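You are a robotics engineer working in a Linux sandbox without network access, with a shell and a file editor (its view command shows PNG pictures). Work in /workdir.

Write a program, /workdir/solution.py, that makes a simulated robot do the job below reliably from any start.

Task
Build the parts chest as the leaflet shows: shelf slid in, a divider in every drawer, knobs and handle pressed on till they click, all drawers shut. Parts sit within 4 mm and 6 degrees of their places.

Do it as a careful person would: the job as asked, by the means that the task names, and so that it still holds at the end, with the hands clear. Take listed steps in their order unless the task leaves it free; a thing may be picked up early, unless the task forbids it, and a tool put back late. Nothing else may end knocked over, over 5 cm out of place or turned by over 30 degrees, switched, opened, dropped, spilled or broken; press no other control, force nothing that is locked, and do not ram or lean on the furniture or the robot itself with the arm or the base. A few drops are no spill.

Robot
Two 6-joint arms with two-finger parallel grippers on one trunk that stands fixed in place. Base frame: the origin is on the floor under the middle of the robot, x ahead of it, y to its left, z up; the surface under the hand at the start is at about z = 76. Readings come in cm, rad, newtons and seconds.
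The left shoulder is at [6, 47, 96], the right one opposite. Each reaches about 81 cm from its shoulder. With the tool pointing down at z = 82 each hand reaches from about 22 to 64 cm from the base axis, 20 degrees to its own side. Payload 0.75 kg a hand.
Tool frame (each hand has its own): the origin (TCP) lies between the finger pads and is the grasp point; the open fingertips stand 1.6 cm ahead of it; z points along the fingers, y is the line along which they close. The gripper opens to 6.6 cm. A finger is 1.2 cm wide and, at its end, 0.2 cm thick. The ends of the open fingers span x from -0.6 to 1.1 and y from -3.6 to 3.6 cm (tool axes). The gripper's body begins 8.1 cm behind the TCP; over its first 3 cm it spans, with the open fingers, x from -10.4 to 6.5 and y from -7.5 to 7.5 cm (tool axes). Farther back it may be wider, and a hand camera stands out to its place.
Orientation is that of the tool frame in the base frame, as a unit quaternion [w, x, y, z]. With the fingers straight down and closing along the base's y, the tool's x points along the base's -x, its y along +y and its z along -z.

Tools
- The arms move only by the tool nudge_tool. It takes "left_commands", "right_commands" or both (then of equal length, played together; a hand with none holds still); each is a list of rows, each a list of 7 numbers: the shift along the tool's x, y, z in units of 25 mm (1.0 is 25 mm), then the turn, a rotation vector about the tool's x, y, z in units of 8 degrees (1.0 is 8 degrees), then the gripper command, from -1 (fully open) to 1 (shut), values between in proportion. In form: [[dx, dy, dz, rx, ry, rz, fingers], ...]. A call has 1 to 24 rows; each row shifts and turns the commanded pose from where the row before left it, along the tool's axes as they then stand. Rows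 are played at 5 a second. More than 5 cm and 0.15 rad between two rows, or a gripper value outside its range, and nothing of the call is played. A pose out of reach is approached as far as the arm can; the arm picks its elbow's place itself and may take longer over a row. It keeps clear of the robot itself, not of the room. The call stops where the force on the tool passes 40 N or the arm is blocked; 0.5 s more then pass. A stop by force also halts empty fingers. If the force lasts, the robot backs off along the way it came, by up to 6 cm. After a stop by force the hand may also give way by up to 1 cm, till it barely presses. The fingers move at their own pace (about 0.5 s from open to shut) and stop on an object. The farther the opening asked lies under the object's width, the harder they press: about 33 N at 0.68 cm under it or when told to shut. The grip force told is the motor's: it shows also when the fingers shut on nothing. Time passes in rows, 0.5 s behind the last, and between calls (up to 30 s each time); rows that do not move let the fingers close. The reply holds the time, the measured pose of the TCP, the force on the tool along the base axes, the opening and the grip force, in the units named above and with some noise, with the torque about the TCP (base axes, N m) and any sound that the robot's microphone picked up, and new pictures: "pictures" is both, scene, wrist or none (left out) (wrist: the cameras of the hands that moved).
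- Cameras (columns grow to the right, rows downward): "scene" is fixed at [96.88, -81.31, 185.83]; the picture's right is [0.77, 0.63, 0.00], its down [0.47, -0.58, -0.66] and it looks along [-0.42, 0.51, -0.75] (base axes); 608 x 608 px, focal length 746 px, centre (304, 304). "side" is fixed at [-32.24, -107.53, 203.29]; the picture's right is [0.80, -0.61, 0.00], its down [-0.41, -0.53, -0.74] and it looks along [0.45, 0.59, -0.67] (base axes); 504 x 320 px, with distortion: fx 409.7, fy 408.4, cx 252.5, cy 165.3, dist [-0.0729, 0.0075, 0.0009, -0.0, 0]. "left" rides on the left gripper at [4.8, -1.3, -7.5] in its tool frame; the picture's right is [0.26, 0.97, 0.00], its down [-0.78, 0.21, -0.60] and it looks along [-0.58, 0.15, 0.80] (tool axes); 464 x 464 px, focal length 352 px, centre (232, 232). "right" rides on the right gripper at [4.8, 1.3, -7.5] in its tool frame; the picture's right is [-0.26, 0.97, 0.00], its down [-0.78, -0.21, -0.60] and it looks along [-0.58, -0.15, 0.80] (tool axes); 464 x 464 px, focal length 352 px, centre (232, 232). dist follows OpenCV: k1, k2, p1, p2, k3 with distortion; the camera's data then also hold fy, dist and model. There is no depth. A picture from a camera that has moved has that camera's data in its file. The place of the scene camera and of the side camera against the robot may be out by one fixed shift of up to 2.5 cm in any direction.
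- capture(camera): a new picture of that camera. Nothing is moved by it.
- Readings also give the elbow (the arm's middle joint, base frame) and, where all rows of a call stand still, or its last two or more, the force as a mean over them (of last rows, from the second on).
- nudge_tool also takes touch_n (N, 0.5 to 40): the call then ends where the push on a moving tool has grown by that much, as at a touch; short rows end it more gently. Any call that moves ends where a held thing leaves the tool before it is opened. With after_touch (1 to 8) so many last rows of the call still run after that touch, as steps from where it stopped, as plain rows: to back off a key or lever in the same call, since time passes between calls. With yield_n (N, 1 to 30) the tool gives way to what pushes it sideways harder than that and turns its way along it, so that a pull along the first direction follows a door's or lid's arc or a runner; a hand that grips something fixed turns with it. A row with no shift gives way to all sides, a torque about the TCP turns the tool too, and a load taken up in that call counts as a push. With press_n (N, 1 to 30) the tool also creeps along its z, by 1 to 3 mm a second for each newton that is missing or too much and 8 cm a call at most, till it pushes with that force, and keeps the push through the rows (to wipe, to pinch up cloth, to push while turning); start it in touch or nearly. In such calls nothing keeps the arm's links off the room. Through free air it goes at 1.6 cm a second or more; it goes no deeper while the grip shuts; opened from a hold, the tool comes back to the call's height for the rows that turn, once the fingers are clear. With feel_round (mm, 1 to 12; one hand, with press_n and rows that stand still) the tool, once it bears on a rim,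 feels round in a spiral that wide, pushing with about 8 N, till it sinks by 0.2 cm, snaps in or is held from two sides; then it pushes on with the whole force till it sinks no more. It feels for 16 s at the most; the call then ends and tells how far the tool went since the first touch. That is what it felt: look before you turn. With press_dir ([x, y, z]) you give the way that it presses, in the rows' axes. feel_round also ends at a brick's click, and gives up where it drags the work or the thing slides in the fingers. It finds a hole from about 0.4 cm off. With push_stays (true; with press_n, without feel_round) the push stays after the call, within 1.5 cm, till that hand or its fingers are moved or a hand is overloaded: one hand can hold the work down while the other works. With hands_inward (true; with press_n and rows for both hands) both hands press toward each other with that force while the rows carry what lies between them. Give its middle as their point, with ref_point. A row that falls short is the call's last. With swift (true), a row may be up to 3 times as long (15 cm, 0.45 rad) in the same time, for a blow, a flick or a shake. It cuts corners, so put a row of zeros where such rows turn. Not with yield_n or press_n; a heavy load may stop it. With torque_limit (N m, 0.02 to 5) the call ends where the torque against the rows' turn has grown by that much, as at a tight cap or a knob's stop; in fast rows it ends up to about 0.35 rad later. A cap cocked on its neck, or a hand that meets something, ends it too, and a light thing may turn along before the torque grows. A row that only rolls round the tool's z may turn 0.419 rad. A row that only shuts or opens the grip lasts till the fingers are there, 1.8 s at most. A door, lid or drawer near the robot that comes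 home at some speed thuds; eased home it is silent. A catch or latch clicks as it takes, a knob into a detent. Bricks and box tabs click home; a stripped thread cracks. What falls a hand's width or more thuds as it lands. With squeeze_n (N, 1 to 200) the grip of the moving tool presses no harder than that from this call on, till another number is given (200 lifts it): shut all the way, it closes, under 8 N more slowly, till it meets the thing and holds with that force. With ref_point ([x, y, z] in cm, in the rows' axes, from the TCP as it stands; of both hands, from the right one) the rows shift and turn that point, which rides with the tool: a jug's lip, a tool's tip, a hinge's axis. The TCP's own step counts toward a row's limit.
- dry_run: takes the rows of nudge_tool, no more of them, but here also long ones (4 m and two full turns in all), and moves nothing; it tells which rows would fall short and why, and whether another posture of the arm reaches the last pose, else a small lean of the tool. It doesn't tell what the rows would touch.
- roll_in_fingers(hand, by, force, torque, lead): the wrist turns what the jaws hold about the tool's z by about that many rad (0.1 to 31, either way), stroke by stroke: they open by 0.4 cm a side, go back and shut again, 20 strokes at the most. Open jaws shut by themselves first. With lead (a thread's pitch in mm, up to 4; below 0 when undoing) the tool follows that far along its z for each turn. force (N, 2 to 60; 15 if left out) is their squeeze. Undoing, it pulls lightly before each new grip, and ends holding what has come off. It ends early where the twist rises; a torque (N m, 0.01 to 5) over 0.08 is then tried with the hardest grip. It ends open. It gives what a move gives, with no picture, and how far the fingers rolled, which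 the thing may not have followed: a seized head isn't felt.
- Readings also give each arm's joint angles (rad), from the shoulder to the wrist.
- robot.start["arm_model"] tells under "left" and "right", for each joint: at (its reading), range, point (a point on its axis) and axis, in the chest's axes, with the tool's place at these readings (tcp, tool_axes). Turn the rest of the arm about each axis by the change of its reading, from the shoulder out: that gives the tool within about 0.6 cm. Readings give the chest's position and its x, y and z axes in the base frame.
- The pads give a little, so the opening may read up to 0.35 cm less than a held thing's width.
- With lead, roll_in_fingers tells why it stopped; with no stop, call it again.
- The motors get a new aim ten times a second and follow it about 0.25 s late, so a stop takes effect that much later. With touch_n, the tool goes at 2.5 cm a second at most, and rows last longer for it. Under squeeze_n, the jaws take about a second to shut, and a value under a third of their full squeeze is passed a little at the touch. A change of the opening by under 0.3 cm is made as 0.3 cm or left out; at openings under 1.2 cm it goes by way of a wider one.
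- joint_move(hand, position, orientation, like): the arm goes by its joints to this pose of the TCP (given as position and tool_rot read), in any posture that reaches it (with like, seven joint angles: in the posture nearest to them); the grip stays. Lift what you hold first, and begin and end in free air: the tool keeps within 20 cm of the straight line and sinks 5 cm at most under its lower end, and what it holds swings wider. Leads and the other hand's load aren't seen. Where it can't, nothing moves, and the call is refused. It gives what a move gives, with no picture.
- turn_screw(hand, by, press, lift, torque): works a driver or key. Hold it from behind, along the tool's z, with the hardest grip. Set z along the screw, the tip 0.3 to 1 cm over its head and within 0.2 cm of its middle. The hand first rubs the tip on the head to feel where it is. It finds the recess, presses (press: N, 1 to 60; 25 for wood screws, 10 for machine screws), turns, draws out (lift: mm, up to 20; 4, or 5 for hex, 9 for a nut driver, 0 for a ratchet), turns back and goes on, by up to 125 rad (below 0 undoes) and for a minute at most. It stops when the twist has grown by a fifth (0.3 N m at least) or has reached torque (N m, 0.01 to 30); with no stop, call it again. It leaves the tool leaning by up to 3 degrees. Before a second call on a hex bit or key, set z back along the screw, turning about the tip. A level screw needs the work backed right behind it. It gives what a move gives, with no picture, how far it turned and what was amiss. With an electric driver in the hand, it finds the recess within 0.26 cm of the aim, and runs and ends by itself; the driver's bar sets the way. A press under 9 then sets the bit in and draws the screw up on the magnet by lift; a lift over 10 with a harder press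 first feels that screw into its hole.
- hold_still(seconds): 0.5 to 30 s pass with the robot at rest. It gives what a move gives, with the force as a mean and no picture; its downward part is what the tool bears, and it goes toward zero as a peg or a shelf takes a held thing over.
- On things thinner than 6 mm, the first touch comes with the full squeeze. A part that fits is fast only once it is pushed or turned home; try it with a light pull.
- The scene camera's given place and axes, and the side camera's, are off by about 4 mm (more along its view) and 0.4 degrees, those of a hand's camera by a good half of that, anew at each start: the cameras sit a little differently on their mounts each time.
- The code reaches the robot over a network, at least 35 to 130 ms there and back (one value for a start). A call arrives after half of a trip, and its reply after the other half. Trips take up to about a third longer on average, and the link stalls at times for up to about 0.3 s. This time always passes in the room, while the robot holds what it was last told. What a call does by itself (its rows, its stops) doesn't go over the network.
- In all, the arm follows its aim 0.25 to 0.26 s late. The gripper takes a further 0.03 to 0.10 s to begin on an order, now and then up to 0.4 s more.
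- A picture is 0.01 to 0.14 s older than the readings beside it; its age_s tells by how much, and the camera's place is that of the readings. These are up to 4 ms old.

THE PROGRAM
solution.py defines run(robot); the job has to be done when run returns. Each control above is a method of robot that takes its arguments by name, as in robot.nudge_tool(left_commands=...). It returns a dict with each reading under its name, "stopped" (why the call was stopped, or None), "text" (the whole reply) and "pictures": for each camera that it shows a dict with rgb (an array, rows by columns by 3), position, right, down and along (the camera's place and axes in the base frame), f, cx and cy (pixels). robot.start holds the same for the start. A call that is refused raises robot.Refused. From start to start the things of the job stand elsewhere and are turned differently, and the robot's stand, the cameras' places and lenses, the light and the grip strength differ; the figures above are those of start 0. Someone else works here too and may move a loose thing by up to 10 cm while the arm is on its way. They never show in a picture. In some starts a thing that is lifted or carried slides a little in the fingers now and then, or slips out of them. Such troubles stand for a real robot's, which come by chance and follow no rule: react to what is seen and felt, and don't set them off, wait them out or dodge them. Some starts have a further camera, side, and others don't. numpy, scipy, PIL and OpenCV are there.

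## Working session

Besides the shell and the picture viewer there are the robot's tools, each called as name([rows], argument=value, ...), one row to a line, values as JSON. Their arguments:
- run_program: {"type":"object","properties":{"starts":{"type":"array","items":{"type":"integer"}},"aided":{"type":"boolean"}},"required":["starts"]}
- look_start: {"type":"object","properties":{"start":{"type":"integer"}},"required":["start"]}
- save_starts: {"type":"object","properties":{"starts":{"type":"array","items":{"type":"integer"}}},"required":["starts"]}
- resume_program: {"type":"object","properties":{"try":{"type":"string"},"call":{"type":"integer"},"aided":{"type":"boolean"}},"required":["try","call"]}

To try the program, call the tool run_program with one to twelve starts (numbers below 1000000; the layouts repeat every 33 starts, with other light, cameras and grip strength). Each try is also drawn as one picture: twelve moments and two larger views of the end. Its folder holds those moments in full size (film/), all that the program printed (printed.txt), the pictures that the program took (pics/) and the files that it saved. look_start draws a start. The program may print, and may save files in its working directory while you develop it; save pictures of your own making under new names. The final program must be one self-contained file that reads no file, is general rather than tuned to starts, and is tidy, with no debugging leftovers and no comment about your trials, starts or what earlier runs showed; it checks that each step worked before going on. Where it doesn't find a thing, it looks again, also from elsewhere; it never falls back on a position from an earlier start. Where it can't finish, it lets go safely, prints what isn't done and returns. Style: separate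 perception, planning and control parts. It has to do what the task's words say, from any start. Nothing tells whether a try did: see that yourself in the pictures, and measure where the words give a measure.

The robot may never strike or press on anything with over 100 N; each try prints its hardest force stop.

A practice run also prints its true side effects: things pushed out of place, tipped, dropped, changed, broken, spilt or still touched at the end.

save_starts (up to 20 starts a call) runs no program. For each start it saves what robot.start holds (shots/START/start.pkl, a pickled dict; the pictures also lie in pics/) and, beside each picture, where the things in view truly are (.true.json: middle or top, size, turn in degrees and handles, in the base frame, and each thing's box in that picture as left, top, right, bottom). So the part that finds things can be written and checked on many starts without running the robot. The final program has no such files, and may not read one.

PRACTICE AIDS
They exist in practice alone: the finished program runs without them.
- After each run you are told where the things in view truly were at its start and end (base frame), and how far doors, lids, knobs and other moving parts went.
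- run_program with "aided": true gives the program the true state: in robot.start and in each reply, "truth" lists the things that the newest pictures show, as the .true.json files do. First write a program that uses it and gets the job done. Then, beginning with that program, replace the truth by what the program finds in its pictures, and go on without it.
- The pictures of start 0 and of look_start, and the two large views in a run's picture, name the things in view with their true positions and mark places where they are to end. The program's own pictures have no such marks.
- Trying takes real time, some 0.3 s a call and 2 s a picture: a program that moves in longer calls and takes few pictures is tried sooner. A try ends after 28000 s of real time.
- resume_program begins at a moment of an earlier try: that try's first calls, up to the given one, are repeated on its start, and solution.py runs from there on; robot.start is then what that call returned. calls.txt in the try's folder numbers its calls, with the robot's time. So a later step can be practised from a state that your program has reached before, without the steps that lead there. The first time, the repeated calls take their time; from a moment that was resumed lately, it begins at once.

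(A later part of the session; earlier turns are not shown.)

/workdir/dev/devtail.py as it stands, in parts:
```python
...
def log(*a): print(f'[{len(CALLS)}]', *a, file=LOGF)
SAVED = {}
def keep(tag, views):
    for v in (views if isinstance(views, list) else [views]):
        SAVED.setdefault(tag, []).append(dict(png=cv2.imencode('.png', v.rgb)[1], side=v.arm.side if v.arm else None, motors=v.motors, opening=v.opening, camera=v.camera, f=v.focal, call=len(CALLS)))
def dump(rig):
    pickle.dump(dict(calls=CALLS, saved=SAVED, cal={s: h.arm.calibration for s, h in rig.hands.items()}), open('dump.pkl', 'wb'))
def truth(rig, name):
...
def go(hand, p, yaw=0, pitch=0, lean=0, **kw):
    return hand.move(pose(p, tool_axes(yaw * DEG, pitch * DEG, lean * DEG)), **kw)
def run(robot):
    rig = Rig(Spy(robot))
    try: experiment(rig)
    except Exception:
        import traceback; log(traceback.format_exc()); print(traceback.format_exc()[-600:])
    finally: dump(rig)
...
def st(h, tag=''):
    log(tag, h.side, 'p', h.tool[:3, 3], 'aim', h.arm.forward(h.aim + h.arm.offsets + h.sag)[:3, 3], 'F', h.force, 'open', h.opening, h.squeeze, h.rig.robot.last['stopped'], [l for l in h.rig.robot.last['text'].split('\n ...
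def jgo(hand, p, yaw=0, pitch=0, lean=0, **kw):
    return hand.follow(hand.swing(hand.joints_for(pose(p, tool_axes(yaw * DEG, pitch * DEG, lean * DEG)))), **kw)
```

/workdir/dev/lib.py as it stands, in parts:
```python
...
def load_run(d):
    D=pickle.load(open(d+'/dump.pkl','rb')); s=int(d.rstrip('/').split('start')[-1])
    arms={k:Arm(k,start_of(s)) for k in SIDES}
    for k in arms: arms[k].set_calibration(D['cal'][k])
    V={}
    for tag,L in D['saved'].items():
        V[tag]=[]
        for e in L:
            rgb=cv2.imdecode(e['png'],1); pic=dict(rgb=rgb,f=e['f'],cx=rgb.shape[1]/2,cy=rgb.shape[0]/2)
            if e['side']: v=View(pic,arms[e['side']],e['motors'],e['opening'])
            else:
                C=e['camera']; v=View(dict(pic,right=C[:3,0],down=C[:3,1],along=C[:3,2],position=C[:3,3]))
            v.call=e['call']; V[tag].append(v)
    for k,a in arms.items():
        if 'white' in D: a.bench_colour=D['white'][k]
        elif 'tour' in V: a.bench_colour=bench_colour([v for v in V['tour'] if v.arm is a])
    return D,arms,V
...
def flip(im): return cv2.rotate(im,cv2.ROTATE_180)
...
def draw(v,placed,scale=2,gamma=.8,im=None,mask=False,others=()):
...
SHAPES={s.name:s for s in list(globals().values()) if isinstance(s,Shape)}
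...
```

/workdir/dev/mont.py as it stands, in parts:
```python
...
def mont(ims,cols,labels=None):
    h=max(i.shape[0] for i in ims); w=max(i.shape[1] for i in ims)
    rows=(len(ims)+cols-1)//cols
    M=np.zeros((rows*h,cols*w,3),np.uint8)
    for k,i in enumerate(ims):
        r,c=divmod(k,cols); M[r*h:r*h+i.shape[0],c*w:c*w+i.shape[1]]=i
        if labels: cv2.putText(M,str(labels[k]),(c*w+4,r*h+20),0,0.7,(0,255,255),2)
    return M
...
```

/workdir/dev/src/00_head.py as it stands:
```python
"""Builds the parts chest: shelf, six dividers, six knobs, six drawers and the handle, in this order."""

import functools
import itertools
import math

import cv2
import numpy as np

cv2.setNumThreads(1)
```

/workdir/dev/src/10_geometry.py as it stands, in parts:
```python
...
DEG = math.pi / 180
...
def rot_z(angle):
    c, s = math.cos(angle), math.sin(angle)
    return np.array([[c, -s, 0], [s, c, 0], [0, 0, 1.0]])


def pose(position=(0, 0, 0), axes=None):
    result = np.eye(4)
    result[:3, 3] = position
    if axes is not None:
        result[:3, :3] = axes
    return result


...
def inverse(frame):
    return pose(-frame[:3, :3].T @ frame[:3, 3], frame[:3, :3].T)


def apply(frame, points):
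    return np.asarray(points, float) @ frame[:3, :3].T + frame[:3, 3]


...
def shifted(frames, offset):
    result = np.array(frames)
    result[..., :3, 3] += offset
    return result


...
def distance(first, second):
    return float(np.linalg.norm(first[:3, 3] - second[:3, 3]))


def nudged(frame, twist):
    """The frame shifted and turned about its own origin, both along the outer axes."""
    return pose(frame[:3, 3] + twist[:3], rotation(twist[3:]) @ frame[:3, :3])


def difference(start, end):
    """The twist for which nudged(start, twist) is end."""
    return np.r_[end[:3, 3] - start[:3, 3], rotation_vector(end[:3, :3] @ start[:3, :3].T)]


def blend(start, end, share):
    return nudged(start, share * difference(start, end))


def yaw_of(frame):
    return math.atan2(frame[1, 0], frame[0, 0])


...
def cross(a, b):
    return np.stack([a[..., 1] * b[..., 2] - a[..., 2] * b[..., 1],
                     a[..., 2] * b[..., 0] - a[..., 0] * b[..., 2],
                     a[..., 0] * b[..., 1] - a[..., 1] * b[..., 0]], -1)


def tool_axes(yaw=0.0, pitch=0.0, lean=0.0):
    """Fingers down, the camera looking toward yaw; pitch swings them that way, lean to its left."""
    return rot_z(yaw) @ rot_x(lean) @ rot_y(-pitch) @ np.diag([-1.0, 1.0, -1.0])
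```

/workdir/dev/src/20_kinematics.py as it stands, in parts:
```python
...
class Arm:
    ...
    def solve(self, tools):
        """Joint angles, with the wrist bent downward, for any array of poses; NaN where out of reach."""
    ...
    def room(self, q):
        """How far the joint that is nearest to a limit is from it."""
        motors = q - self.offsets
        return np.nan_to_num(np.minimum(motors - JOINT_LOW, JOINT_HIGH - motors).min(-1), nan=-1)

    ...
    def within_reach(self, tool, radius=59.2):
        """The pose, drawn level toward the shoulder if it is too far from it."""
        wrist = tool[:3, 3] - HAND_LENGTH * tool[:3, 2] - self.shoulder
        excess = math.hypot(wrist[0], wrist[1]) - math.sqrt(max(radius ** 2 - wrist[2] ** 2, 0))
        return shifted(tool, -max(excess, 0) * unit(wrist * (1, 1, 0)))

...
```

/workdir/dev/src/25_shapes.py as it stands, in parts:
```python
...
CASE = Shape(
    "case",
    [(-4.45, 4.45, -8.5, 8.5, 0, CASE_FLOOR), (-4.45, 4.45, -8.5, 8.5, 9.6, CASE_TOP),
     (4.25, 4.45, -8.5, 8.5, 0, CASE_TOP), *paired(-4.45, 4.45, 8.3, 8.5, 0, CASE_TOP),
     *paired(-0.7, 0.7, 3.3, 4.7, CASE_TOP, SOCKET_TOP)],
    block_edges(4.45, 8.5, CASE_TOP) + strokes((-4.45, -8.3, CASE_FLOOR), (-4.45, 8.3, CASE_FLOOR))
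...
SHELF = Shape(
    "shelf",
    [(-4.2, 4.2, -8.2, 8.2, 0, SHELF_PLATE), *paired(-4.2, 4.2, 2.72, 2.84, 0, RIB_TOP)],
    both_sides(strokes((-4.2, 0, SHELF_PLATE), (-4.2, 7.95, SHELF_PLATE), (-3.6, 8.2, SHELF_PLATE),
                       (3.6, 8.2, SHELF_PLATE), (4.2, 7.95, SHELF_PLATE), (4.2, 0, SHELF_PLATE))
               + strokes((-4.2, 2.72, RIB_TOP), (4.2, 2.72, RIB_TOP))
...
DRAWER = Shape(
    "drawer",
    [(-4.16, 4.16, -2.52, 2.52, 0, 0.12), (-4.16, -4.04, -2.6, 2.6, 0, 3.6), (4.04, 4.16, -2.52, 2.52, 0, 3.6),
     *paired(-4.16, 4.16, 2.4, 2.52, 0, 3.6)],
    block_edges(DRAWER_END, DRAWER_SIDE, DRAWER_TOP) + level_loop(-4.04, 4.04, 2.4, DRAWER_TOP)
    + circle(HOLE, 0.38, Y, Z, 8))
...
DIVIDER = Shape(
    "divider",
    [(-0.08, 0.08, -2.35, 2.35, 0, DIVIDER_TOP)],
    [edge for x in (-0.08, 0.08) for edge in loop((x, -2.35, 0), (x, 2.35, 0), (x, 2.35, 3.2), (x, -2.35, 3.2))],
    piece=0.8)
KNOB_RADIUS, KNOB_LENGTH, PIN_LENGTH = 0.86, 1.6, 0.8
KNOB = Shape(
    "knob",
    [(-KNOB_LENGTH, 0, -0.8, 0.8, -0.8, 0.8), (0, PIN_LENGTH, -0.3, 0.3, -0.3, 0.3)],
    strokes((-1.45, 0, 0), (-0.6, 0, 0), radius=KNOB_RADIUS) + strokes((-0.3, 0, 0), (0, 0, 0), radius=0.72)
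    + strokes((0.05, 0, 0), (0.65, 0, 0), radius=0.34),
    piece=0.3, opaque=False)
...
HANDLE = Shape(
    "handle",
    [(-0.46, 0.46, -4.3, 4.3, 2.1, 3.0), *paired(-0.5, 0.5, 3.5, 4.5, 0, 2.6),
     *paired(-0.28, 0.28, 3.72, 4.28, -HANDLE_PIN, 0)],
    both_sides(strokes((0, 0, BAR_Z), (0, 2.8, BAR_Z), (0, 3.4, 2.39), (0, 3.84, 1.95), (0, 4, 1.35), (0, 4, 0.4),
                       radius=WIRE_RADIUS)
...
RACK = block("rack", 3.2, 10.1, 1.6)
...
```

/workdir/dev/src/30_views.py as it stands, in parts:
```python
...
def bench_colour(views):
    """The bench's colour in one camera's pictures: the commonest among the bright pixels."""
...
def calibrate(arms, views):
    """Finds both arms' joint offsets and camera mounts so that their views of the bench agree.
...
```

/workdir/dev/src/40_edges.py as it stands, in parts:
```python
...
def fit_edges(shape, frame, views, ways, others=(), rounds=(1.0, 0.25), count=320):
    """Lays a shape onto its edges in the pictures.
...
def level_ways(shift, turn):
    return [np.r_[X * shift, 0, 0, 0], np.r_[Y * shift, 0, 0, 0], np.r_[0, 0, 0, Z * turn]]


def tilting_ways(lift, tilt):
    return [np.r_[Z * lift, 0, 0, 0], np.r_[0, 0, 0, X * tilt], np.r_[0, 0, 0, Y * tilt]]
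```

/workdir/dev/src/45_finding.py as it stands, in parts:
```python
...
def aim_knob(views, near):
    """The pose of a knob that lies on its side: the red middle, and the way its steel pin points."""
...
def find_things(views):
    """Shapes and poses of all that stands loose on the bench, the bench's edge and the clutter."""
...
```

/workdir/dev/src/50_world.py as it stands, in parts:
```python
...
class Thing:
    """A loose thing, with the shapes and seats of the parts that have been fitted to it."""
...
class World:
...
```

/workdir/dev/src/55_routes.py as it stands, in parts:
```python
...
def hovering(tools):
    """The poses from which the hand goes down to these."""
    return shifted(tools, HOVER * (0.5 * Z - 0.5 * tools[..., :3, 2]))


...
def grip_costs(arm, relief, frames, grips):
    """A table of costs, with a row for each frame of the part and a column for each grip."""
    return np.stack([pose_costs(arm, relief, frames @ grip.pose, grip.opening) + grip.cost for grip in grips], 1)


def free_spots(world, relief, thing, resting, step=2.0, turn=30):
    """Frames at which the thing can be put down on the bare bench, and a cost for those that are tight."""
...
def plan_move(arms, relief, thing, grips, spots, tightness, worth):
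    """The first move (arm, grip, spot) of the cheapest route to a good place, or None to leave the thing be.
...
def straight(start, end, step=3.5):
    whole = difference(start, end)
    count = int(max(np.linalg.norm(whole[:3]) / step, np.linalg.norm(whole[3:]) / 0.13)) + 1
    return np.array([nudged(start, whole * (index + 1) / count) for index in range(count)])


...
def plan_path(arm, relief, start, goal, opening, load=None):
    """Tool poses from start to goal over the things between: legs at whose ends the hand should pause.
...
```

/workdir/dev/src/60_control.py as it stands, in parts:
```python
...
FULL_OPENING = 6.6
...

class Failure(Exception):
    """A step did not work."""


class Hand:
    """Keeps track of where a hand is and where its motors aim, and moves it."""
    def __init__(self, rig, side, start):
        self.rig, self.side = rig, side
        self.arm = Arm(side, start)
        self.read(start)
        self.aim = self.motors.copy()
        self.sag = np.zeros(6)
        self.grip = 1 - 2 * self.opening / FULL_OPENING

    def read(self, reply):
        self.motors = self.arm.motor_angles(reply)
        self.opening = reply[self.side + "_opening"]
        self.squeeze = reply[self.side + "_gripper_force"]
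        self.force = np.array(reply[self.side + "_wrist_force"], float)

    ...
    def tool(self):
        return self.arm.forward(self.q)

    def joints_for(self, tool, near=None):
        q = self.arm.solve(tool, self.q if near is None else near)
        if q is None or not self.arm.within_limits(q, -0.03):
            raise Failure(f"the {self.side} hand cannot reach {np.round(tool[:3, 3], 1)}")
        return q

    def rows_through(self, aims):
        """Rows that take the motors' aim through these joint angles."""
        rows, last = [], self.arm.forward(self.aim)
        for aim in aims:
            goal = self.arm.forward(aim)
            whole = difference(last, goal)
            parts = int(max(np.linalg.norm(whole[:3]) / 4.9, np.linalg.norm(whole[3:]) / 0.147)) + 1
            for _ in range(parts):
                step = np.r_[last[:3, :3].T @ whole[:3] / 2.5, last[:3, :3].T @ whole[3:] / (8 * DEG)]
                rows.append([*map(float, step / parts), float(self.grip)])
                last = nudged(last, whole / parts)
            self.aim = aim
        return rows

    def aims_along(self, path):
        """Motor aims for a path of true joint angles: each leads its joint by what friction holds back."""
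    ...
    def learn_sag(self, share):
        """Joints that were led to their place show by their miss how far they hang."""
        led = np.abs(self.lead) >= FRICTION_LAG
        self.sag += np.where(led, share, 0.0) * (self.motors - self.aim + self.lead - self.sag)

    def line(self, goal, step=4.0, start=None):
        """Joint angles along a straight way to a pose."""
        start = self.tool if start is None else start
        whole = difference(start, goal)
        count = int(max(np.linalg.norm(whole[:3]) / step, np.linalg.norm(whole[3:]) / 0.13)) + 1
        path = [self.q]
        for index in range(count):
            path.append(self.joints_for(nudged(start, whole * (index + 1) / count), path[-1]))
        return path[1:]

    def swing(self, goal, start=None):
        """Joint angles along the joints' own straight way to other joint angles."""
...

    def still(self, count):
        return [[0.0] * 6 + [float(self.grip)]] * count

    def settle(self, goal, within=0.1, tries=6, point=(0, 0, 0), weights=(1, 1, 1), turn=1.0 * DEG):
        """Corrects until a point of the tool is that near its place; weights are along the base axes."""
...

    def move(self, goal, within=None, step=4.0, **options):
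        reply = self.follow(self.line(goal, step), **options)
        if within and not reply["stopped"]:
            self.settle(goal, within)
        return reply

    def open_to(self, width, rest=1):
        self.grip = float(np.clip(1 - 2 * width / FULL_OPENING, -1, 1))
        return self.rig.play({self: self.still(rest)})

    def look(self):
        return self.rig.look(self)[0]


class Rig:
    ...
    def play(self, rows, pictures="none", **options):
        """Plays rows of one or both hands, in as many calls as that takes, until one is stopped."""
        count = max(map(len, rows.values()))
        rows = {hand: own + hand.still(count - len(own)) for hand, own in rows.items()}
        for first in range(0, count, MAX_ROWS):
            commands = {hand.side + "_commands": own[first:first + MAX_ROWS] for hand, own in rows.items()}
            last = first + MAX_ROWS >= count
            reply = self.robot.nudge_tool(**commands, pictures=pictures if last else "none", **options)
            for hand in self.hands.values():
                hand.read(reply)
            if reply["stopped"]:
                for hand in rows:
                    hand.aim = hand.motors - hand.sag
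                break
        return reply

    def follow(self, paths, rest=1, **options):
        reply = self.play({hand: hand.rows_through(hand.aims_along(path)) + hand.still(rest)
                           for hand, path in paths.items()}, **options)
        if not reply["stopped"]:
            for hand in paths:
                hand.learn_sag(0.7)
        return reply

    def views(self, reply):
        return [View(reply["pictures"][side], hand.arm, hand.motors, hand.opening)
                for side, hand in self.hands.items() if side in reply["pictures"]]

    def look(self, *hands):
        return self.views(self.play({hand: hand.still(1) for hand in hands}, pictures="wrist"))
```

View /workdir/v/a.png

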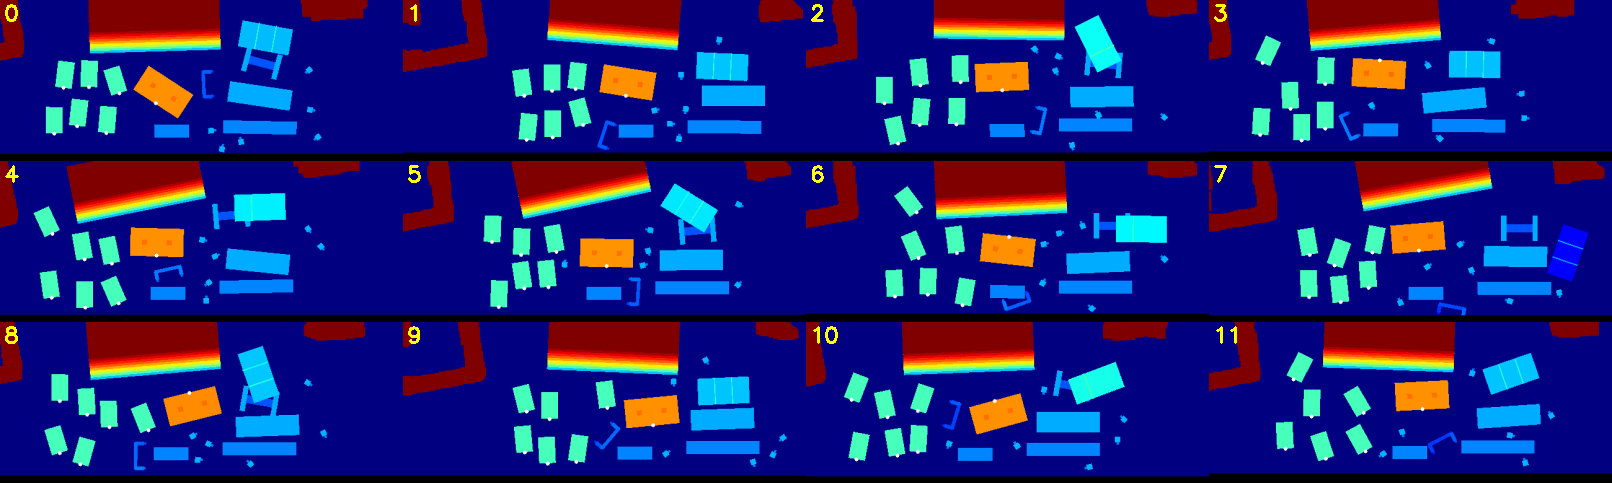

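```bash
cd /workdir/dev; python3 - <<'E'
s=open('src/60_control.py').read()
s=s.replace('''class Failure(Exception):
    """A step did not work."""


''','')
s=s.replace('''        self.grip = 1 - 2 * self.opening / FULL_OPENING
''','''        self.grip = 1 - 2 * self.opening / FULL_OPENING
        self.held = self.hold = None
''')
a=s.index('    def joints_for'); b=s.index('    def rows_through')
s=s[:a]+'''    def joints_for(self, tools):
        q = self.arm.solve(np.array(tools))
        if np.any(self.arm.room(q) < -0.03):
            raise Failure(f"the {self.side} hand cannot reach {np.round(tools[-1][:3, 3], 1)}")
        return q

'''+s[b:]
a=s.index('    def line(self'); b=s.index('    def still(')
s=s[:a]+'''    def rows_along(self, legs):
        """Rows along legs of true tool poses, with a pause after each."""
        aims = iter(self.aims_along(self.joints_for(np.vstack(legs))))
        return [row for leg in legs for row in self.rows_through([next(aims) for _ in leg]) + self.still(1)]

    def follow(self, legs, **options):
        return self.rig.follow({self: legs}, **options)

    def move(self, goal, step=2.0, **options):
        return self.follow([straight(self.tool, goal, step)], **options)

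'''+s[b:]
a=s.index('    def move(self, goal, within'); b=s.index('    def open_to')
s=s[:a]+s[b:]
s=s.replace('''    def open_to(self, width, rest=1):
        self.grip = float(np.clip(1 - 2 * width / FULL_OPENING, -1, 1))
        return self.rig.play({self: self.still(rest)})
''','''    def set_opening(self, width):
        self.grip = float(np.clip(1 - 2 * width / FULL_OPENING, -1, 1))

    def open_to(self, width, **options):
        self.set_opening(width)
        return self.rig.play({self: self.still(1)}, **options)
''')
s=s.replace('''                for hand in rows:
                    hand.aim = hand.motors - hand.sag
''','''                for hand in rows:
                    hand.aim = hand.motors.copy()
''')
a=s.index('    def follow(self, paths'); b=s.index('    def views(')
s=s[:a]+'''    def follow(self, paths, rest=0, **options):
        """Moves one or both hands through free air."""
        reply = self.play({hand: hand.rows_along(legs) + hand.still(rest) for hand, legs in paths.items()}, **options)
        if not reply["stopped"]:
            for hand in paths:
                hand.learn_sag(0.7)
        return reply

'''+s[b:]
open('src/60_control.py','w').write(s)
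s=open('src/00_head.py').read()
s+='''

class Failure(Exception):
    """A step did not work."""
'''
open('src/00_head.py','w').write(s)
s=open('src/40_edges.py').read()
s+='''

def held_ways(tool, frame, slide, swivel, wobble=1.0 * DEG):
    """A thing between the pads may slide along them and swivel on them, but hardly move otherwise."""
    x, y, z = tool[:3, :3].T
    lever = frame[:3, 3] - apply(tool, Z * 0.8)
    return ([np.r_[shift, 0, 0, 0] for shift in (x * slide, y * 0.04, z * slide)]
            + [np.r_[cross(turn, lever), turn] for turn in (x * wobble, y * swivel, z * wobble)])
'''
open('src/40_edges.py','w').write(s)
s=open('devtail.py').read()
s=s.replace("cal={s: h.arm.calibration for s, h in rig.hands.items()})","cal={s: h.arm.calibration for s, h in rig.hands.items()}, white={s: h.arm.bench_colour for s, h in rig.hands.items()}, fits=FITS)")
s=s[:s.index('def go(')]+s[s.index('def run('):s.index('def jgo')]
s=s.replace("def dump(","""FITS = []
def shot(tag, view, placed=()):
    keep(tag, view); FITS.append((tag, len(SAVED[tag]) - 1, [(s.name, f.copy()) for s, f in placed]))
def desc(F): return np.r_[F[:3, 3], yaw_of(F) / DEG, np.degrees(np.arccos(np.clip(F[2, 2], -1, 1)))]
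def dd(A, B):
    d = difference(np.eye(4), inverse(A) @ B); return np.r_[d[:3], d[3:] / DEG].round(2)
def dump(""")
s=s.replace("[l for l in h.rig.robot.last['text'].split('\\n') if 'sound' in l or 'hear' in l])","*[f'{k}={v}' for k, v in h.rig.robot.last.items() if k.split('_')[0] not in ('left', 'right', 'clock', 'text', 'pictures', 'stopped', 'chest position', 'chest axes', 'truth')])")
open('devtail.py','w').write(s)
E
cat > src/70_skills.py <<'E'
# ---------------------------------------------------------------------------
# Control: looking for things, taking them and putting them down
# ---------------------------------------------------------------------------

# TCP x, distance to the hand's own side, z; then yaw, pitch and lean toward the middle, in degrees
TOUR = [((36, 3, 101), (5, 0, 0)), ((44, 8, 101), (55, 5, 0)), ((50, 12, 98), (-70, -10, 22)),
        ((50, 12, 102), (35, 14, 0)), ((33, 18, 102), (10, -16, 0)), ((51, 22, 103), (25, 0, 0)),
        ((45, 30, 94), (120, -12, -25)), ((33, 33, 102), (10, -18, 0)), ((43, 42, 103), (15, 10, 0)),
        ((42, 60, 99), (85, -8, -12)), ((35, 54, 102), (0, -10, 6)), ((43, 40, 95), (-80, -5, 12))]
PARKED = ((30, 38, 104), (15, 0, 0))


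def stop_pose(hand, stop):
    (x, y, z), (yaw, pitch, lean) = stop
    sign = hand.arm.sign
    return pose((x, sign * y, z), tool_axes(-sign * yaw * DEG, pitch * DEG, -sign * lean * DEG))


class Lost(Failure):
    """A thing is not where it was believed to be."""

    def __init__(self, thing):
        super().__init__(f"the {thing.shape.name} is not where it was")
        self.thing = thing


class Worker:
    """The robot with what it knows of the bench."""

    def __init__(self, rig):
        self.rig, self.world = rig, None
        self.left, self.right = rig.left, rig.right
        self.arms = [self.left.arm, self.right.arm]

    def tour(self):
        views = []
        for stops in zip(TOUR, TOUR[6:] + TOUR[:6]):
            paths = {hand: [swing(hand.arm, hand.tool, stop_pose(hand, stop))]
                     for hand, stop in zip((self.right, self.left), stops)}
            views += self.rig.views(self.rig.follow(paths, rest=2, pictures="wrist"))
        return views

    def first_survey(self):
        views = self.tour()
        keep("tour", views)
        log("calibration", calibrate({arm.side: arm for arm in self.arms}, views))
        for arm in self.arms:
            arm.bench_colour = bench_colour([view for view in views if view.arm is arm])
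        placed, edge, clutter = find_things(views)
        self.world = World([Thing(*entry) for entry in placed], edge, clutter)
        for rack in self.world.all(RACK):
            self.world.things += [Thing(DIVIDER, rack.frame @ pose((0, y, 0.8), rot_z(math.pi / 2)))
                                  for y in 3.2 * np.arange(-2.5, 3)]
        for hand in (self.left, self.right):
            self.park(hand)

    def travel(self, hand, goal, **options):
        load = None if hand.held is None else apply(hand.hold, hand.held.underside)
        opening = hand.opening if hand.held else max(hand.opening, (1 - hand.grip) / 2 * FULL_OPENING)
        legs = plan_path(hand.arm, self.world.relief(hand.held), hand.tool, goal, opening, load)
        reply = hand.follow(legs, **options)
        if reply["stopped"]:
            raise Failure(reply["stopped"])
        return reply

    def park(self, hand):
        if distance(hand.tool, stop_pose(hand, PARKED)) > 5:
            self.travel(hand, stop_pose(hand, PARKED))

    def other(self, hand):
        return self.left if hand is self.right else self.right

    def measure(self, thing, views, shift=0.3, turn=3 * DEG):
        """Sharpens the pose of a thing that stands on the bench."""
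        others = [entry for entry in self.world.placed(thing) if entry[0] in (CASE, DRAWER)]
        frame = thing.frame
        if thing.shape is KNOB:
            frame = aim_knob(views, frame @ pose(-X * KNOB_LENGTH / 2))
        ways = level_ways(shift, turn)
        if thing.shape in (SHELF, HANDLE):
            ways += tilting_ways(0.15, 1.5 * DEG)
        frame, support, count = fit_edges(thing.shape, frame, views, ways, others)
        log("measure", thing.shape.name, desc(frame), dd(thing.frame, frame), round(support, 2), count)
        shot("m", views[-1], [(thing.shape, frame)])
        if support < 0.3:
            raise Lost(thing)
        thing.frame = frame

    def measure_hold(self, hand, view=None):
        view, thing = view or hand.look(), hand.held
        frame = view.tool @ hand.hold
        fitted, support, count = fit_edges(thing.shape, frame, [view], held_ways(view.tool, frame, 0.2, 3 * DEG))
        log("hold", thing.shape.name, dd(frame, fitted), round(support, 2), count, hand.opening)
        shot("h", view, [(thing.shape, fitted)])
        hand.hold = inverse(view.tool) @ fitted
        thing.frame = fitted

    def best_grip(self, hand, thing, grips):
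        costs = grip_costs(hand.arm, self.world.relief(thing), thing.frame[None], grips)[0]
        if costs.min() == np.inf:
            raise Failure(f"the {hand.side} hand cannot take the {thing.shape.name}")
        return grips[costs.argmin()]

    def close_on(self, hand, thing, grip):
        hand.set_opening(grip.opening)
        views = self.rig.views(self.travel(hand, hovering(thing.frame @ grip.pose), rest=1, pictures="wrist"))
        self.measure(thing, views)
        goal = thing.frame @ grip.pose
        near = blend(goal, hovering(goal), 0.7 if thing.shape is DRAWER else 0.5)
        hand.move(near)
        hand.settle(near, 0.15, 3)
        hand.move(goal, 1.0)
        hand.settle(goal, 0.15, 3)
        log("at grip", dd(goal, hand.tool))
        hand.open_to(0)
        st(hand, "closed")
        if not -0.45 < hand.opening - grip.width < 0.25:
            raise Failure(f"missed the {thing.shape.name}")
        hand.held, hand.hold = thing, inverse(hand.tool) @ thing.frame
        off = difference(hand.hold, inverse(grip.pose))
        hand.hold = nudged(inverse(grip.pose), -off * (1, 0, 1, 0, 1, 0))

    def take(self, hand, thing, grip, lift=1.6):
        self.close_on(hand, thing, grip)
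        reply = hand.move(hand.arm.within_reach(shifted(hand.tool, Z * lift)), 1.0, rest=1, pictures="wrist")
        st(hand, "lifted")
        self.measure_hold(hand, self.rig.views(reply)[0])

    def let_go(self, hand, opening):
        hand.open_to(opening)
        hand.held = hand.hold = None
        hand.move(hand.arm.within_reach(hovering(hand.tool)))

    def put(self, hand, frame, opening):
        thing = hand.held
        reply = self.travel(hand, hand.arm.within_reach(shifted(frame @ inverse(hand.hold), Z * 1.6)), rest=1, pictures="wrist")
        self.measure_hold(hand, self.rig.views(reply)[0])
        goal = frame @ inverse(hand.hold)
        hand.move(shifted(goal, Z * 0.4), 1.0)
        hand.move(shifted(goal, -Z * 0.1), 0.5)
        st(hand, "put")
        landed = hand.tool @ hand.hold
        thing.frame = nudged(frame, difference(frame, landed) * (1, 1, 0, 0, 0, 1))
        self.let_go(hand, opening)
E
rm src/80_job.py
cat > fv.py <<'E'
from lib import *
# fv.py run cols size idx...   (shots with overlays)
D,arms,V=load_run(glob.glob('/workdir/runs/'+sys.argv[1]+'*')[0])
F=D['fits']; sel=sys.argv[4:]
idx=[]
for a in sel:
    if a[0].isalpha(): idx+=[i for i,f in enumerate(F) if f[0]==a or any(n==a for n,_ in f[2])]
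    else: idx+=list(eval('np.r_['+a+']'))
ims=[];lab=[]
for i in (idx if sel else range(len(F))):
    if i>=len(F): continue
    tag,k,pl=F[i]; v=V[tag][k]
    ims.append(flip(draw(v,[(SHAPES[n],f) for n,f in pl],float(sys.argv[3])/464))); lab.append(f'{i}{tag} c{v.call}')
cv2.imwrite('/workdir/v/a.png',mont(ims,int(sys.argv[2]),lab))
E
cat > e4.py <<'E'
def experiment(rig):
    w = Worker(rig); w.first_survey(); W = w.world
    L, R = w.left, w.right
    def shuttle(thing, grips, resting, n=1):
        for _ in range(n):
            relief = W.relief(thing)
            spots, tight = free_spots(W, relief, thing, resting)
            here = thing.frame[:3, 3].copy()
            def worth(frames):
                d = np.linalg.norm(frames[:, :2, 3] - here[:2], axis=1)
                return np.where(d > 12, 0.0, np.inf)
            try: arm, grip, spot = plan_move(w.arms, relief, thing, grips, spots, tight, worth)
            except Failure as e: log(e); return
            hand = rig.hands[arm.side]; w.park(w.other(hand))
            log('MOVE', thing.shape.name, arm.side, grip.tips, grip.yaw, grip.pitch, grip.lean, desc(spot))
            try:
                w.take(hand, thing, grip); w.put(hand, spot, grip.opening)
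            except Failure as e:
                log('FAIL', e); st(hand); shot('f', hand.look()); w.let_go(hand, 6.6); return
    for t in W.all(DRAWER)[:3]: shuttle(t, DRAWER_GRIPS, np.eye(4), 2)
    for t in W.all(KNOB)[:2]: shuttle(t, KNOB_GRIPS, pose(Z * KNOB_RADIUS), 2)
    shuttle(W.all(SHELF)[0], SHELF_GRIPS, np.eye(4), 1)
    shuttle(W.all(CASE)[0], CASE_GRIPS, np.eye(4), 1)
    w.park(L); w.park(R)
E
python3 build.py devtail.py e4.py
```

```text
(no output)
```

run_program(starts=[0,12,13,14])

```text
start 0: the program ran to its end; ended at 297 s after 161 calls; force stops 0; side effects: none; picture: runs/009_start0/film.png
truly, at the start (base frame, cm): chest case middle [54.0, 7.9, 81.3], turned -122.0 degrees; ribbed shelf middle [72.1, -24.6, 77.7], turned 81.0 degrees; small steel drawer middle [44.5, 43.1, 77.8], turned -90.0 degrees; drawer divider middle [54.4, -15.5, 78.4], turned -97.0 degrees; small steel drawer middle [47.0, 35.2, 77.8], turned -96.0 degrees; drawer divider middle [54.0, -18.6, 78.4], turned -97.0 degrees; small steel drawer middle [45.0, 25.9, 77.8], turned -94.0 degrees; drawer divider middle [53.6, -21.8, 78.4], turned -97.0 degrees; small steel drawer middle [59.2, 39.7, 77.8], turned -97.0 degrees; drawer divider middle [53.2, -25.0, 78.4], turned -97.0 degrees; small steel drawer middle [59.7, 31.9, 77.8], turned -91.0 degrees; drawer divider middle [52.8, -28.2, 78.4], turned -97.0 degrees; small steel drawer middle [57.7, 23.5, 77.8], turned -71.0 degrees; drawer divider middle [52.5, -31.3, 78.4], turned -97.0 degrees; red knob middle [41.9, -8.2, 76.8], turned 175.0 degrees; red knob middle [38.8, -17.5, 76.9], turned -167.0 degrees
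truly, at the end (base frame, cm): chest case middle [59.3, 18.8, 81.3], turned -89.0 degrees; ribbed shelf middle [56.3, -45.1, 76.7], turned 152.0 degrees; small steel drawer middle [41.3, 49.1, 77.8], turned -61.0 degrees; drawer divider middle [54.4, -15.5, 78.4], turned -97.0 degrees; small steel drawer middle [45.0, 34.6, 77.8], turned -89.0 degrees; drawer divider middle [54.0, -18.6, 78.4], turned -97.0 degrees; small steel drawer middle [45.0, 25.9, 77.8], turned -94.0 degrees; drawer divider middle [53.6, -21.8, 78.4], turned -97.0 degrees; small steel drawer middle [59.2, 39.7, 77.8], turned -97.0 degrees; drawer divider middle [53.2, -25.0, 78.4], turned -97.0 degrees; small steel drawer middle [59.7, 31.9, 77.8], turned -91.0 degrees; drawer divider middle [52.8, -28.2, 78.4], turned -97.0 degrees; small steel drawer middle [52.8, 48.6, 77.8], turned 31.0 degrees; drawer divider middle [52.5, -31.3, 78.4], turned -97.0 degrees; red knob middle [37.7, -35.7, 76.8], turned -103.0 degrees; red knob middle [38.8, -17.5, 76.9], turned -167.0 degrees

start 12: the program ran to its end; ended at 176 s after 80 calls; force stops 1, the hardest at 40 N; side effects: none; picture: runs/009_start12/film.png
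truly, at the start (base frame, cm): chest case middle [53.9, -5.8, 81.3], turned -123.0 degrees; ribbed shelf middle [64.4, -42.1, 78.3], turned 89.0 degrees; small steel drawer middle [47.1, 28.8, 77.8], turned -92.0 degrees; drawer divider middle [53.0, -26.8, 78.4], turned -88.0 degrees; small steel drawer middle [47.2, 21.4, 77.8], turned -91.0 degrees; drawer divider middle [53.1, -30.0, 78.4], turned -88.0 degrees; small steel drawer middle [46.5, 9.7, 77.8], turned -72.0 degrees; drawer divider middle [53.2, -33.2, 78.4], turned -88.0 degrees; small steel drawer middle [66.7, 33.1, 77.8], turned -77.0 degrees; drawer divider middle [53.3, -36.4, 78.4], turned -88.0 degrees; small steel drawer middle [58.9, 20.6, 77.8], turned -92.0 degrees; drawer divider middle [53.4, -39.6, 78.4], turned -88.0 degrees; small steel drawer middle [58.8, 13.1, 77.8], turned -88.0 degrees; drawer divider middle [53.5, -42.8, 78.4], turned -88.0 degrees; red knob middle [36.4, -45.5, 76.8], turned 109.0 degrees; red knob middle [46.6, -50.8, 76.8], turned 89.0 degrees
truly, at the end (base frame, cm): chest case middle [53.9, -5.8, 81.3], turned -123.0 degrees; ribbed shelf middle [64.4, -42.1, 78.3], turned 89.0 degrees; small steel drawer middle [47.1, 28.8, 77.8], turned -92.0 degrees; drawer divider middle [53.0, -26.8, 78.4], turned -88.0 degrees; small steel drawer middle [47.2, 21.4, 77.8], turned -91.0 degrees; drawer divider middle [53.1, -30.0, 78.4], turned -88.0 degrees; small steel drawer middle [55.3, 34.4, 77.8], turned -149.0 degrees; drawer divider middle [53.2, -33.2, 78.4], turned -88.0 degrees; small steel drawer middle [66.7, 33.1, 77.8], turned -77.0 degrees; drawer divider middle [53.3, -36.4, 78.4], turned -88.0 degrees; small steel drawer middle [53.3, 46.3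, 77.8], turned -30.0 degrees; drawer divider middle [53.4, -39.6, 78.4], turned -88.0 degrees; small steel drawer middle [60.2, 21.1, 78.6], turned -2.0 degrees; drawer divider middle [53.5, -42.8, 78.4], turned -88.0 degrees; red knob middle [36.4, -45.5, 76.8], turned 109.0 degrees; red knob middle [46.6, -50.8, 76.8], turned 89.0 degrees
^^^^^^^^^^^^^^^^^^
  File "solution.py", line 1572, in shuttle
    hand = rig.hands[arm.side]; w.park(w.other(hand))
                                ~~~~~~^^^^^^^^^^^^^^^
  File "solution.py", line 1439, in park
    self.travel(hand, stop_pose(hand, PARKED))
    ~~~~~~~~~~~^^^^^^^^^^^^^^^^^^^^^^^^^^^^^^^
  File "solution.py", line 1431, in travel
    legs = plan_path(hand.arm, self.world.relief(hand.held), hand.tool, goal, opening, load)
  File "solution.py", line 1215, in plan_path
    raise Failure(f"no clear path for the {arm.side} hand")
<run_path>.Failure: no clear path for the left hand

start 13: the program ran to its end; ended at 305 s after 161 calls; force stops 0; side effects: none; picture: runs/009_start13/film.png
truly, at the start (base frame, cm): chest case middle [56.5, -22.8, 81.3], turned 94.0 degrees; ribbed shelf middle [71.5, -47.5, 77.7], turned -161.0 degrees; small steel drawer middle [44.0, 21.4, 77.8], turned -95.0 degrees; drawer divider middle [51.8, -37.9, 78.4], turned -90.0 degrees; small steel drawer middle [42.0, 12.6, 77.8], turned -82.0 degrees; drawer divider middle [51.8, -41.1, 78.4], turned -90.0 degrees; small steel drawer middle [43.2, 4.5, 77.8], turned -87.0 degrees; drawer divider middle [51.8, -44.3, 78.4], turned -90.0 degrees; small steel drawer middle [59.0, 21.8, 77.8], turned -69.0 degrees; drawer divider middle [51.9, -47.5, 78.4], turned -90.0 degrees; small steel drawer middle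 [57.0, 12.9, 77.8], turned -85.0 degrees; drawer divider middle [51.9, -50.7, 78.4], turned -90.0 degrees; small steel drawer middle [58.2, -1.9, 77.8], turned -91.0 degrees; drawer divider middle [51.9, -53.9, 78.4], turned -90.0 degrees; red knob middle [47.7, -21.8, 76.8], turned 144.0 degrees; red knob middle [39.6, -42.3, 76.8], turned -57.0 degrees
truly, at the end (base frame, cm): chest case middle [50.4, -61.8, 81.3], turned -180.0 degrees; ribbed shelf middle [71.5, -47.5, 77.7], turned -161.0 degrees; small steel drawer middle [49.6, 44.2, 77.8], turned -30.0 degrees; drawer divider middle [51.8, -37.9, 78.4], turned -90.0 degrees; small steel drawer middle [42.0, 12.6, 77.8], turned -82.0 degrees; drawer divider middle [51.8, -41.1, 78.4], turned -90.0 degrees; small steel drawer middle [39.6, 34.2, 77.8], turned 0.0 degrees; drawer divider middle [51.8, -44.3, 78.4], turned -90.0 degrees; small steel drawer middle [59.0, 21.8, 77.8], turned -69.0 degrees; drawer divider middle [51.9, -47.5, 78.4], turned -90.0 degrees; small steel drawer middle [49.5, 34.3, 77.8], turned -90.0 degrees; drawer divider middle [51.9, -50.7, 78.4], turned -90.0 degrees; small steel drawer middle [58.2, -1.9, 77.8], turned -91.0 degrees; drawer divider middle [51.9, -53.9, 78.4], turned -90.0 degrees; red knob middle [47.7, -21.8, 76.8], turned 144.0 degrees; red knob middle [39.6, -42.3, 76.8], turned -57.0 degrees

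start 14: the program ran to its end; ended at 321 s after 176 calls; force stops 0; side effects: none; picture: runs/009_start14/film.png
truly, at the start (base frame, cm): chest case middle [58.1, -7.1, 81.3], turned -95.0 degrees; ribbed shelf middle [68.1, -34.8, 78.1], turned 51.0 degrees; small steel drawer middle [44.8, 33.5, 77.8], turned -86.0 degrees; drawer divider middle [51.2, -22.6, 78.4], turned -91.0 degrees; small steel drawer middle [44.1, 22.7, 77.8], turned -108.0 degrees; drawer divider middle [51.2, -25.8, 78.4], turned -91.0 degrees; small steel drawer middle [48.0, 14.0, 77.8], turned -101.0 degrees; drawer divider middle [51.1, -29.0, 78.4], turned -91.0 degrees; small steel drawer middle [67.9, 33.1, 77.8], turned -122.0 degrees; drawer divider middle [51.1, -32.2, 78.4], turned -91.0 degrees; small steel drawer middle [60.5, 22.6, 77.8], turned -70.0 degrees; drawer divider middle [51.0, -35.3, 78.4], turned -91.0 degrees; small steel drawer middle [59.5, 10.5, 77.8], turned -109.0 degrees; drawer divider middle [51.0, -38.5, 78.4], turned -91.0 degrees; red knob middle [36.8, -3.2, 76.8], turned -161.0 degrees; red knob middle [39.0, 8.2, 76.9], turned 88.0 degrees
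truly, at the end (base frame, cm): chest case middle [51.2, -62.3, 81.3], turned 148.0 degrees; ribbed shelf middle [61.4, -50.4, 76.7], turned 120.0 degrees; small steel drawer middle [42.1, 33.8, 77.8], turned -91.0 degrees; drawer divider middle [51.2, -22.6, 78.4], turned -91.0 degrees; small steel drawer middle [44.1, 22.7, 77.8], turned -108.0 degrees; drawer divider middle [51.2, -25.8, 78.4], turned -91.0 degrees; small steel drawer middle [48.0, 14.0, 77.8], turned -101.0 degrees; drawer divider middle [51.1, -29.0, 78.4], turned -91.0 degrees; small steel drawer middle [54.1, 43.4, 77.8], turned -31.0 degrees; drawer divider middle [51.1, -32.2, 78.4], turned -91.0 degrees; small steel drawer middle [60.5, 22.6, 77.8], turned -70.0 degrees; drawer divider middle [51.0, -35.3, 78.4], turned -91.0 degrees; small steel drawer middle [42.1, 41.8, 77.8], turned 89.0 degrees; drawer divider middle [51.0, -38.5, 78.4], turned -91.0 degrees; red knob middle [36.8, -3.2, 76.8], turned -161.0 degrees; red knob middle [52.4, 26.2, 76.8], turned 3.0 degrees
```

```bash
cd /workdir/runs; cut -c1-170 009_start0/log.txt | head -64; echo; grep -E "FAIL|measure|hold|stopped" 009_start12/log.txt | cut -c1-220; cd ../dev; python3 fv.py 009_start0 7 250
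```

```text
[20] calibration (0.04824172638232388, 2077)
[22] MOVE drawer left [0.  0.  1.4] 0 0 0.0 [ 45.55  16.    76.   -30.     0.  ]
[23] measure drawer [58.04 22.7  76.   18.02  0.  ] [ 0.07 -0.16  0.    0.    0.   -0.3 ] 0.91 59
[31] at grip [ 0.08  0.09  0.07 -0.33  0.15  0.2 ]
[32] closed left p [58.37 22.96 79.03] aim [58.84 23.   79.69] F [-4.8  1.1  0.5] open 5.09 33.1 None left joints allow a turn about the tool's z of=[3.665, -2.269]
[33] lifted left p [58.08 23.12 80.27] aim [58.39 23.04 81.11] F [-0.4  0.7 -4.2] open 5.09 32.3 None left joints allow a turn about the tool's z of=[3.665, -2.269]
[33] hold drawer [-0.    0.02  0.07  0.83  0.55  0.33] 0.88 56 5.09
[34] hold drawer [ 0.01 -0.    0.02 -0.03 -0.14  0.28] 0.82 57 5.09
[36] put left p [45.89 16.   79.  ] aim [45.68 15.73 78.49] F [-4.2  3.6  4. ] open 5.09 33.2 None left joints allow a turn about the tool's z of=[2.967, -2.967]
[38] MOVE drawer left [0.  0.  1.4] 0 0 0.0 [ 53.55  48.    76.   120.     0.  ]
[39] measure drawer [ 45.56  16.13  76.   -30.39   0.  ] [ 0.02 -0.05  0.    0.    0.   -0.3 ] 0.93 57
[44] at grip [ 0.02  0.01  0.05 -0.02  0.03 -0.21]
[45] closed left p [45.87 15.96 78.89] aim [45.63 16.06 78.31] F [ 4.1 -3.6  4.8] open 5.09 33.4 None left joints allow a turn about the tool's z of=[3.142, -2.967]
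[46] lifted left p [45.62 16.16 79.99] aim [45.87 15.92 80.79] F [ 1.9 -1.9 -4.4] open 5.09 32.9 None left joints allow a turn about the tool's z of=[3.142, -2.967]
[46] hold drawer [-0.05  0.01 -0.01  0.57  0.47 -0.01] 0.84 56 5.09
[48] hold drawer [-0.   -0.    0.   -0.09 -0.01 -0.05] 0.85 56 5.09
[50] put left p [53.32 48.19 78.85] aim [53.04 48.5  78.23] F [-3.5  0.5  3.1] open 5.09 32.7 None left joints allow a turn about the tool's z of=[5.061, -1.047]
[52] MOVE drawer left [0.  0.  1.4] 0 0 0.0 [ 45.55  16.    76.   -30.     0.  ]
[53] measure drawer [47.52 34.58 76.   -6.55  0.  ] [ 0.05 -0.02  0.    0.    0.   -0.62] 1.0 46
[55] at grip [-0.03 -0.05 -0.1   0.07 -0.09  0.16]
[56] closed left p [47.92 34.52 79.04] aim [47.63 34.49 78.49] F [-1.   0.3  3.4] open 5.09 33.4 None left joints allow a turn about the tool's z of=[3.142, -2.967]
[57] lifted left p [47.59 34.64 80.35] aim [47.93 34.48 81.  ] F [-0.8  0.5 -5.3] open 5.09 32.7 None left joints allow a turn about the tool's z of=[3.142, -2.967]
[57] hold drawer [-0.04 -0.01 -0.05  0.42  0.51  0.59] 0.79 57 5.09
[58] hold drawer [-0.    0.02 -0.    0.3   0.05  0.08] 0.82 57 5.09
[60] put left p [46.04 15.89 79.13] aim [45.78 16.02 78.45] F [ 0.8 -2.1  4.7] open 5.09 32.5 None left joints allow a turn about the tool's z of=[2.967, -2.967]
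[62] MOVE drawer left [0.  0.  1.4] 0 0 0.0 [45.55 34.   76.    0.    0.  ]
[63] measure drawer [ 45.67  16.08  76.   -30.58   0.  ] [-0.02 -0.02  0.    0.    0.   -0.06] 0.96 49
[69] at grip [-0.03  0.11  0.05 -0.04 -0.07 -0.02]
[70] closed left p [46.12 16.02 78.91] aim [46.08 16.28 78.6 ] F [ 0.4 -1.5  0.9] open 5.09 32.9 None left joints allow a turn about the tool's z of=[2.967, -2.967]
[71] lifted left p [45.92 16.2  80.04] aim [46.21 16.03 80.83] F [ 0.8  0.2 -4.6] open 5.09 32.9 None left joints allow a turn about the tool's z of=[2.967, -2.967]
[71] hold drawer [-0.04  0.   -0.01  0.32  0.53  0.14] 0.83 56 5.09
[72] hold drawer [ 0.01 -0.02 -0.57 -0.16 -0.47 -0.13] 0.83 55 5.09
[74] put left p [45.97 33.99 79.48] aim [45.93 33.88 79.07] F [-7.   2.9  3.9] open 5.09 32.7 None left joints allow a turn about the tool's z of=[3.316, -2.793]
[76] MOVE drawer left [0.  0.  1.4] 0 0 0.0 [43.55 16.   76.    0.    0.  ]
[77] measure drawer [44.64 42.4  76.    1.24  0.  ] [-0.44 -0.09  0.    0.    0.    1.58] 0.16 40
[77] FAIL the drawer is not where it was
[77]  left p [45.66 42.46 82.6 ] aim [45.38 42.64 82.05] F [ 0.7 -0.4  2.9] open 6.19 0.0 None left joints allow a turn about the tool's z of=[2.967, -2.967]
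[81] MOVE knob right [-0.99  0.   -0.49] 180 20 0.0 [ 37.55 -24.    76.86 -30.     0.  ]
[82] measure knob [ 41.8   -8.66  76.86 -82.12   0.  ] [-0.26  0.03  0.    0.    0.    1.88] 0.97 12
[88] at grip [-0.07 -0.   -0.02  0.02 -0.28 -0.34]
[89] closed right p [41.66 -7.79 78.02] aim [41.25 -7.95 77.32] F [-1.3 -1.3  3.1] open 1.54 32.9 None right joints allow a turn about the tool's z of=[4.189, -1.745]
[90] lifted right p [41.61 -7.92 79.38] aim [41.79 -7.7  80.11] F [ 2.3  1.6 -4.4] open 1.54 33.0 None right joints allow a turn about the tool's z of=[4.189, -1.745]
[90] hold knob [0. 0. 0. 0. 0. 0.] 0.0 0 1.54
[91] hold knob [0. 0. 0. 0. 0. 0.] 0.0 0 1.54
[93] put right p [ 36.78 -23.45  78.02] aim [ 36.79 -23.48  77.63] F [-3.5 -2.   2.2] open 1.54 33.3 None right joints allow a turn about the tool's z of=[5.411, -0.698]
[95] MOVE knob right [-0.85  0.   -0.66] 0 0 0.0 [ 37.55 -36.    76.86   0.     0.  ]
[97] measure knob [ 37.84 -24.09  76.86 -31.58   0.  ] [ 0.35 -0.02  0.    0.    0.   -1.28] 0.85 12
[102] at grip [ 0.05  0.01  0.05 -0.08  0.12  0.19]
[103] closed right p [ 37.4  -23.82  77.72] aim [ 37.04 -23.85  77.29] F [1.3 0.  2.3] open 1.54 33.8 None right joints allow a turn about the tool's z of=[1.745, -4.189]
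[104] lifted right p [ 37.18 -23.93  79.21] aim [ 37.45 -23.69  79.75] F [ 0.9  1.  -5.7] open 1.54 33.2 None right joints allow a turn about the tool's z of=[1.745, -4.1
[104] hold knob [0. 0. 0. 0. 0. 0.] 0.0 0 1.54
[105] hold knob [0. 0. 0. 0. 0. 0.] 0.0 0 1.54
[107] put right p [ 37.04 -35.93  77.67] aim [ 36.75 -36.11  77.23] F [1.8 0.2 2.4] open 1.54 33.1 None right joints allow a turn about the tool's z of=[2.618, -3.316]
[109] MOVE knob right [-0.85  0.   -0.66] 0 0 0.0 [ 43.55 -52.    76.86   0.     0.  ]
[110] measure knob [  48.25  -40.99   76.86 -103.08    0.  ] [ 0.13 -0.1   0.    0.    0.   -3.08] 0.82 12
[114] at grip [ 0.11 -0.01 -0.01  0.06  0.15  0.17]
[115] closed right p [ 48.32 -40.39  77.72] aim [ 48.08 -40.65  77.24] F [0.6 0.8 2.1] open 1.54 32.7 None right joints allow a turn about the tool's z of=[1.047, -4.887]
[116] lifted right p [ 48.07 -40.41  78.97] aim [ 48.44 -40.45  79.62] F [ 1.7  1.3 -5.2] open 1.54 32.9 None right joints allow a turn about the tool's z of=[1.047, -4.8
[116] hold knob [0. 0. 0. 0. 0. 0.] 0.0 0 1.54
[117] hold knob [0. 0. 0. 0. 0. 0.] 0.0 0 1.54
[119] put right p [ 43.05 -51.89  77.74] aim [ 42.82 -52.12  77.29] F [1.  0.7 5.2] open 1.54 33.2 None right joints allow a turn about the tool's z of=[3.142, -2.967]
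[121] MOVE knob right [-0.85  0.   -0.66] 0 0 0.0 [ 45.55 -40.    76.86   0.     0.  ]
[122] measure knob [ 43.63 -51.26  76.86   2.72   0.  ] [-0.03  0.62  0.    0.    0.    2.63] 0.87 12
[126] at grip [-0.12  0.05 -0.03 -0.12 -0.19  0.07]

[23] measure drawer [59.37 20.04 76.   -2.59  0.  ] [ 0.16 -0.03  0.    0.    0.    0.45] 0.93 73
[30] hold drawer [ 0.08 -0.03  0.09 -0.53 -0.    0.2 ] 0.89 62 5.1
[31] hold drawer [ 0.01 -0.   -0.13  0.17  0.94 -0.15] 0.86 62 5.1
[36] measure drawer [ 55.93  34.03  76.   -59.79   0.  ] [-0.16  0.01  0.    0.    0.    0.28] 0.93 45
[40] hold drawer [ 0.12 -0.03  0.01  0.18  0.82  0.22] 0.89 44 5.1
[41] hold drawer [ 0.08  0.    0.02 -0.14 -1.13 -0.22] 0.83 44 5.1
[46] measure drawer [46.77  9.31 76.   17.75  0.  ] [ 0.13 -0.09  0.    0.    0.    0.73] 0.89 72
[52] hold drawer [-0.05 -0.02  0.12 -0.08  0.7  -0.16] 0.87 62 5.1
[53] hold drawer [-0.02 -0.01  0.01 -0.13  0.04  0.03] 0.88 62 5.1
[58] measure drawer [59.96 21.94 76.    0.23  0.  ] [ 0.   -0.    0.    0.    0.    0.35] 0.94 72
[62] hold drawer [ 0.05 -0.03  0.02 -0.04  0.74 -0.26] 0.9 62 5.1
[63] hold drawer [ 0.01 -0.01 -0.05 -0.21  0.05  0.05] 0.87 62 5.1
[68] measure drawer [58.81 12.82 76.    1.35  0.  ] [-0.18  0.2   0.    0.    0.    0.09] 0.35 53
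[77] closed left p [58.36 12.85 77.89] aim [58.77  9.82 81.57] F [-5.7  5.5  1.2] open 3.34 0.0 stopped in row 1 (left hand): the force on the tool passed its limit at 40 N (the readings are from after the stop); the com
[77] FAIL missed the drawer
[77]  left p [58.36 12.85 77.89] aim [58.77  9.82 81.57] F [-5.7  5.5  1.2] open 3.34 0.0 stopped in row 1 (left hand): the force on the tool passed its limit at 40 N (the readings are from after the stop); the commanded
```

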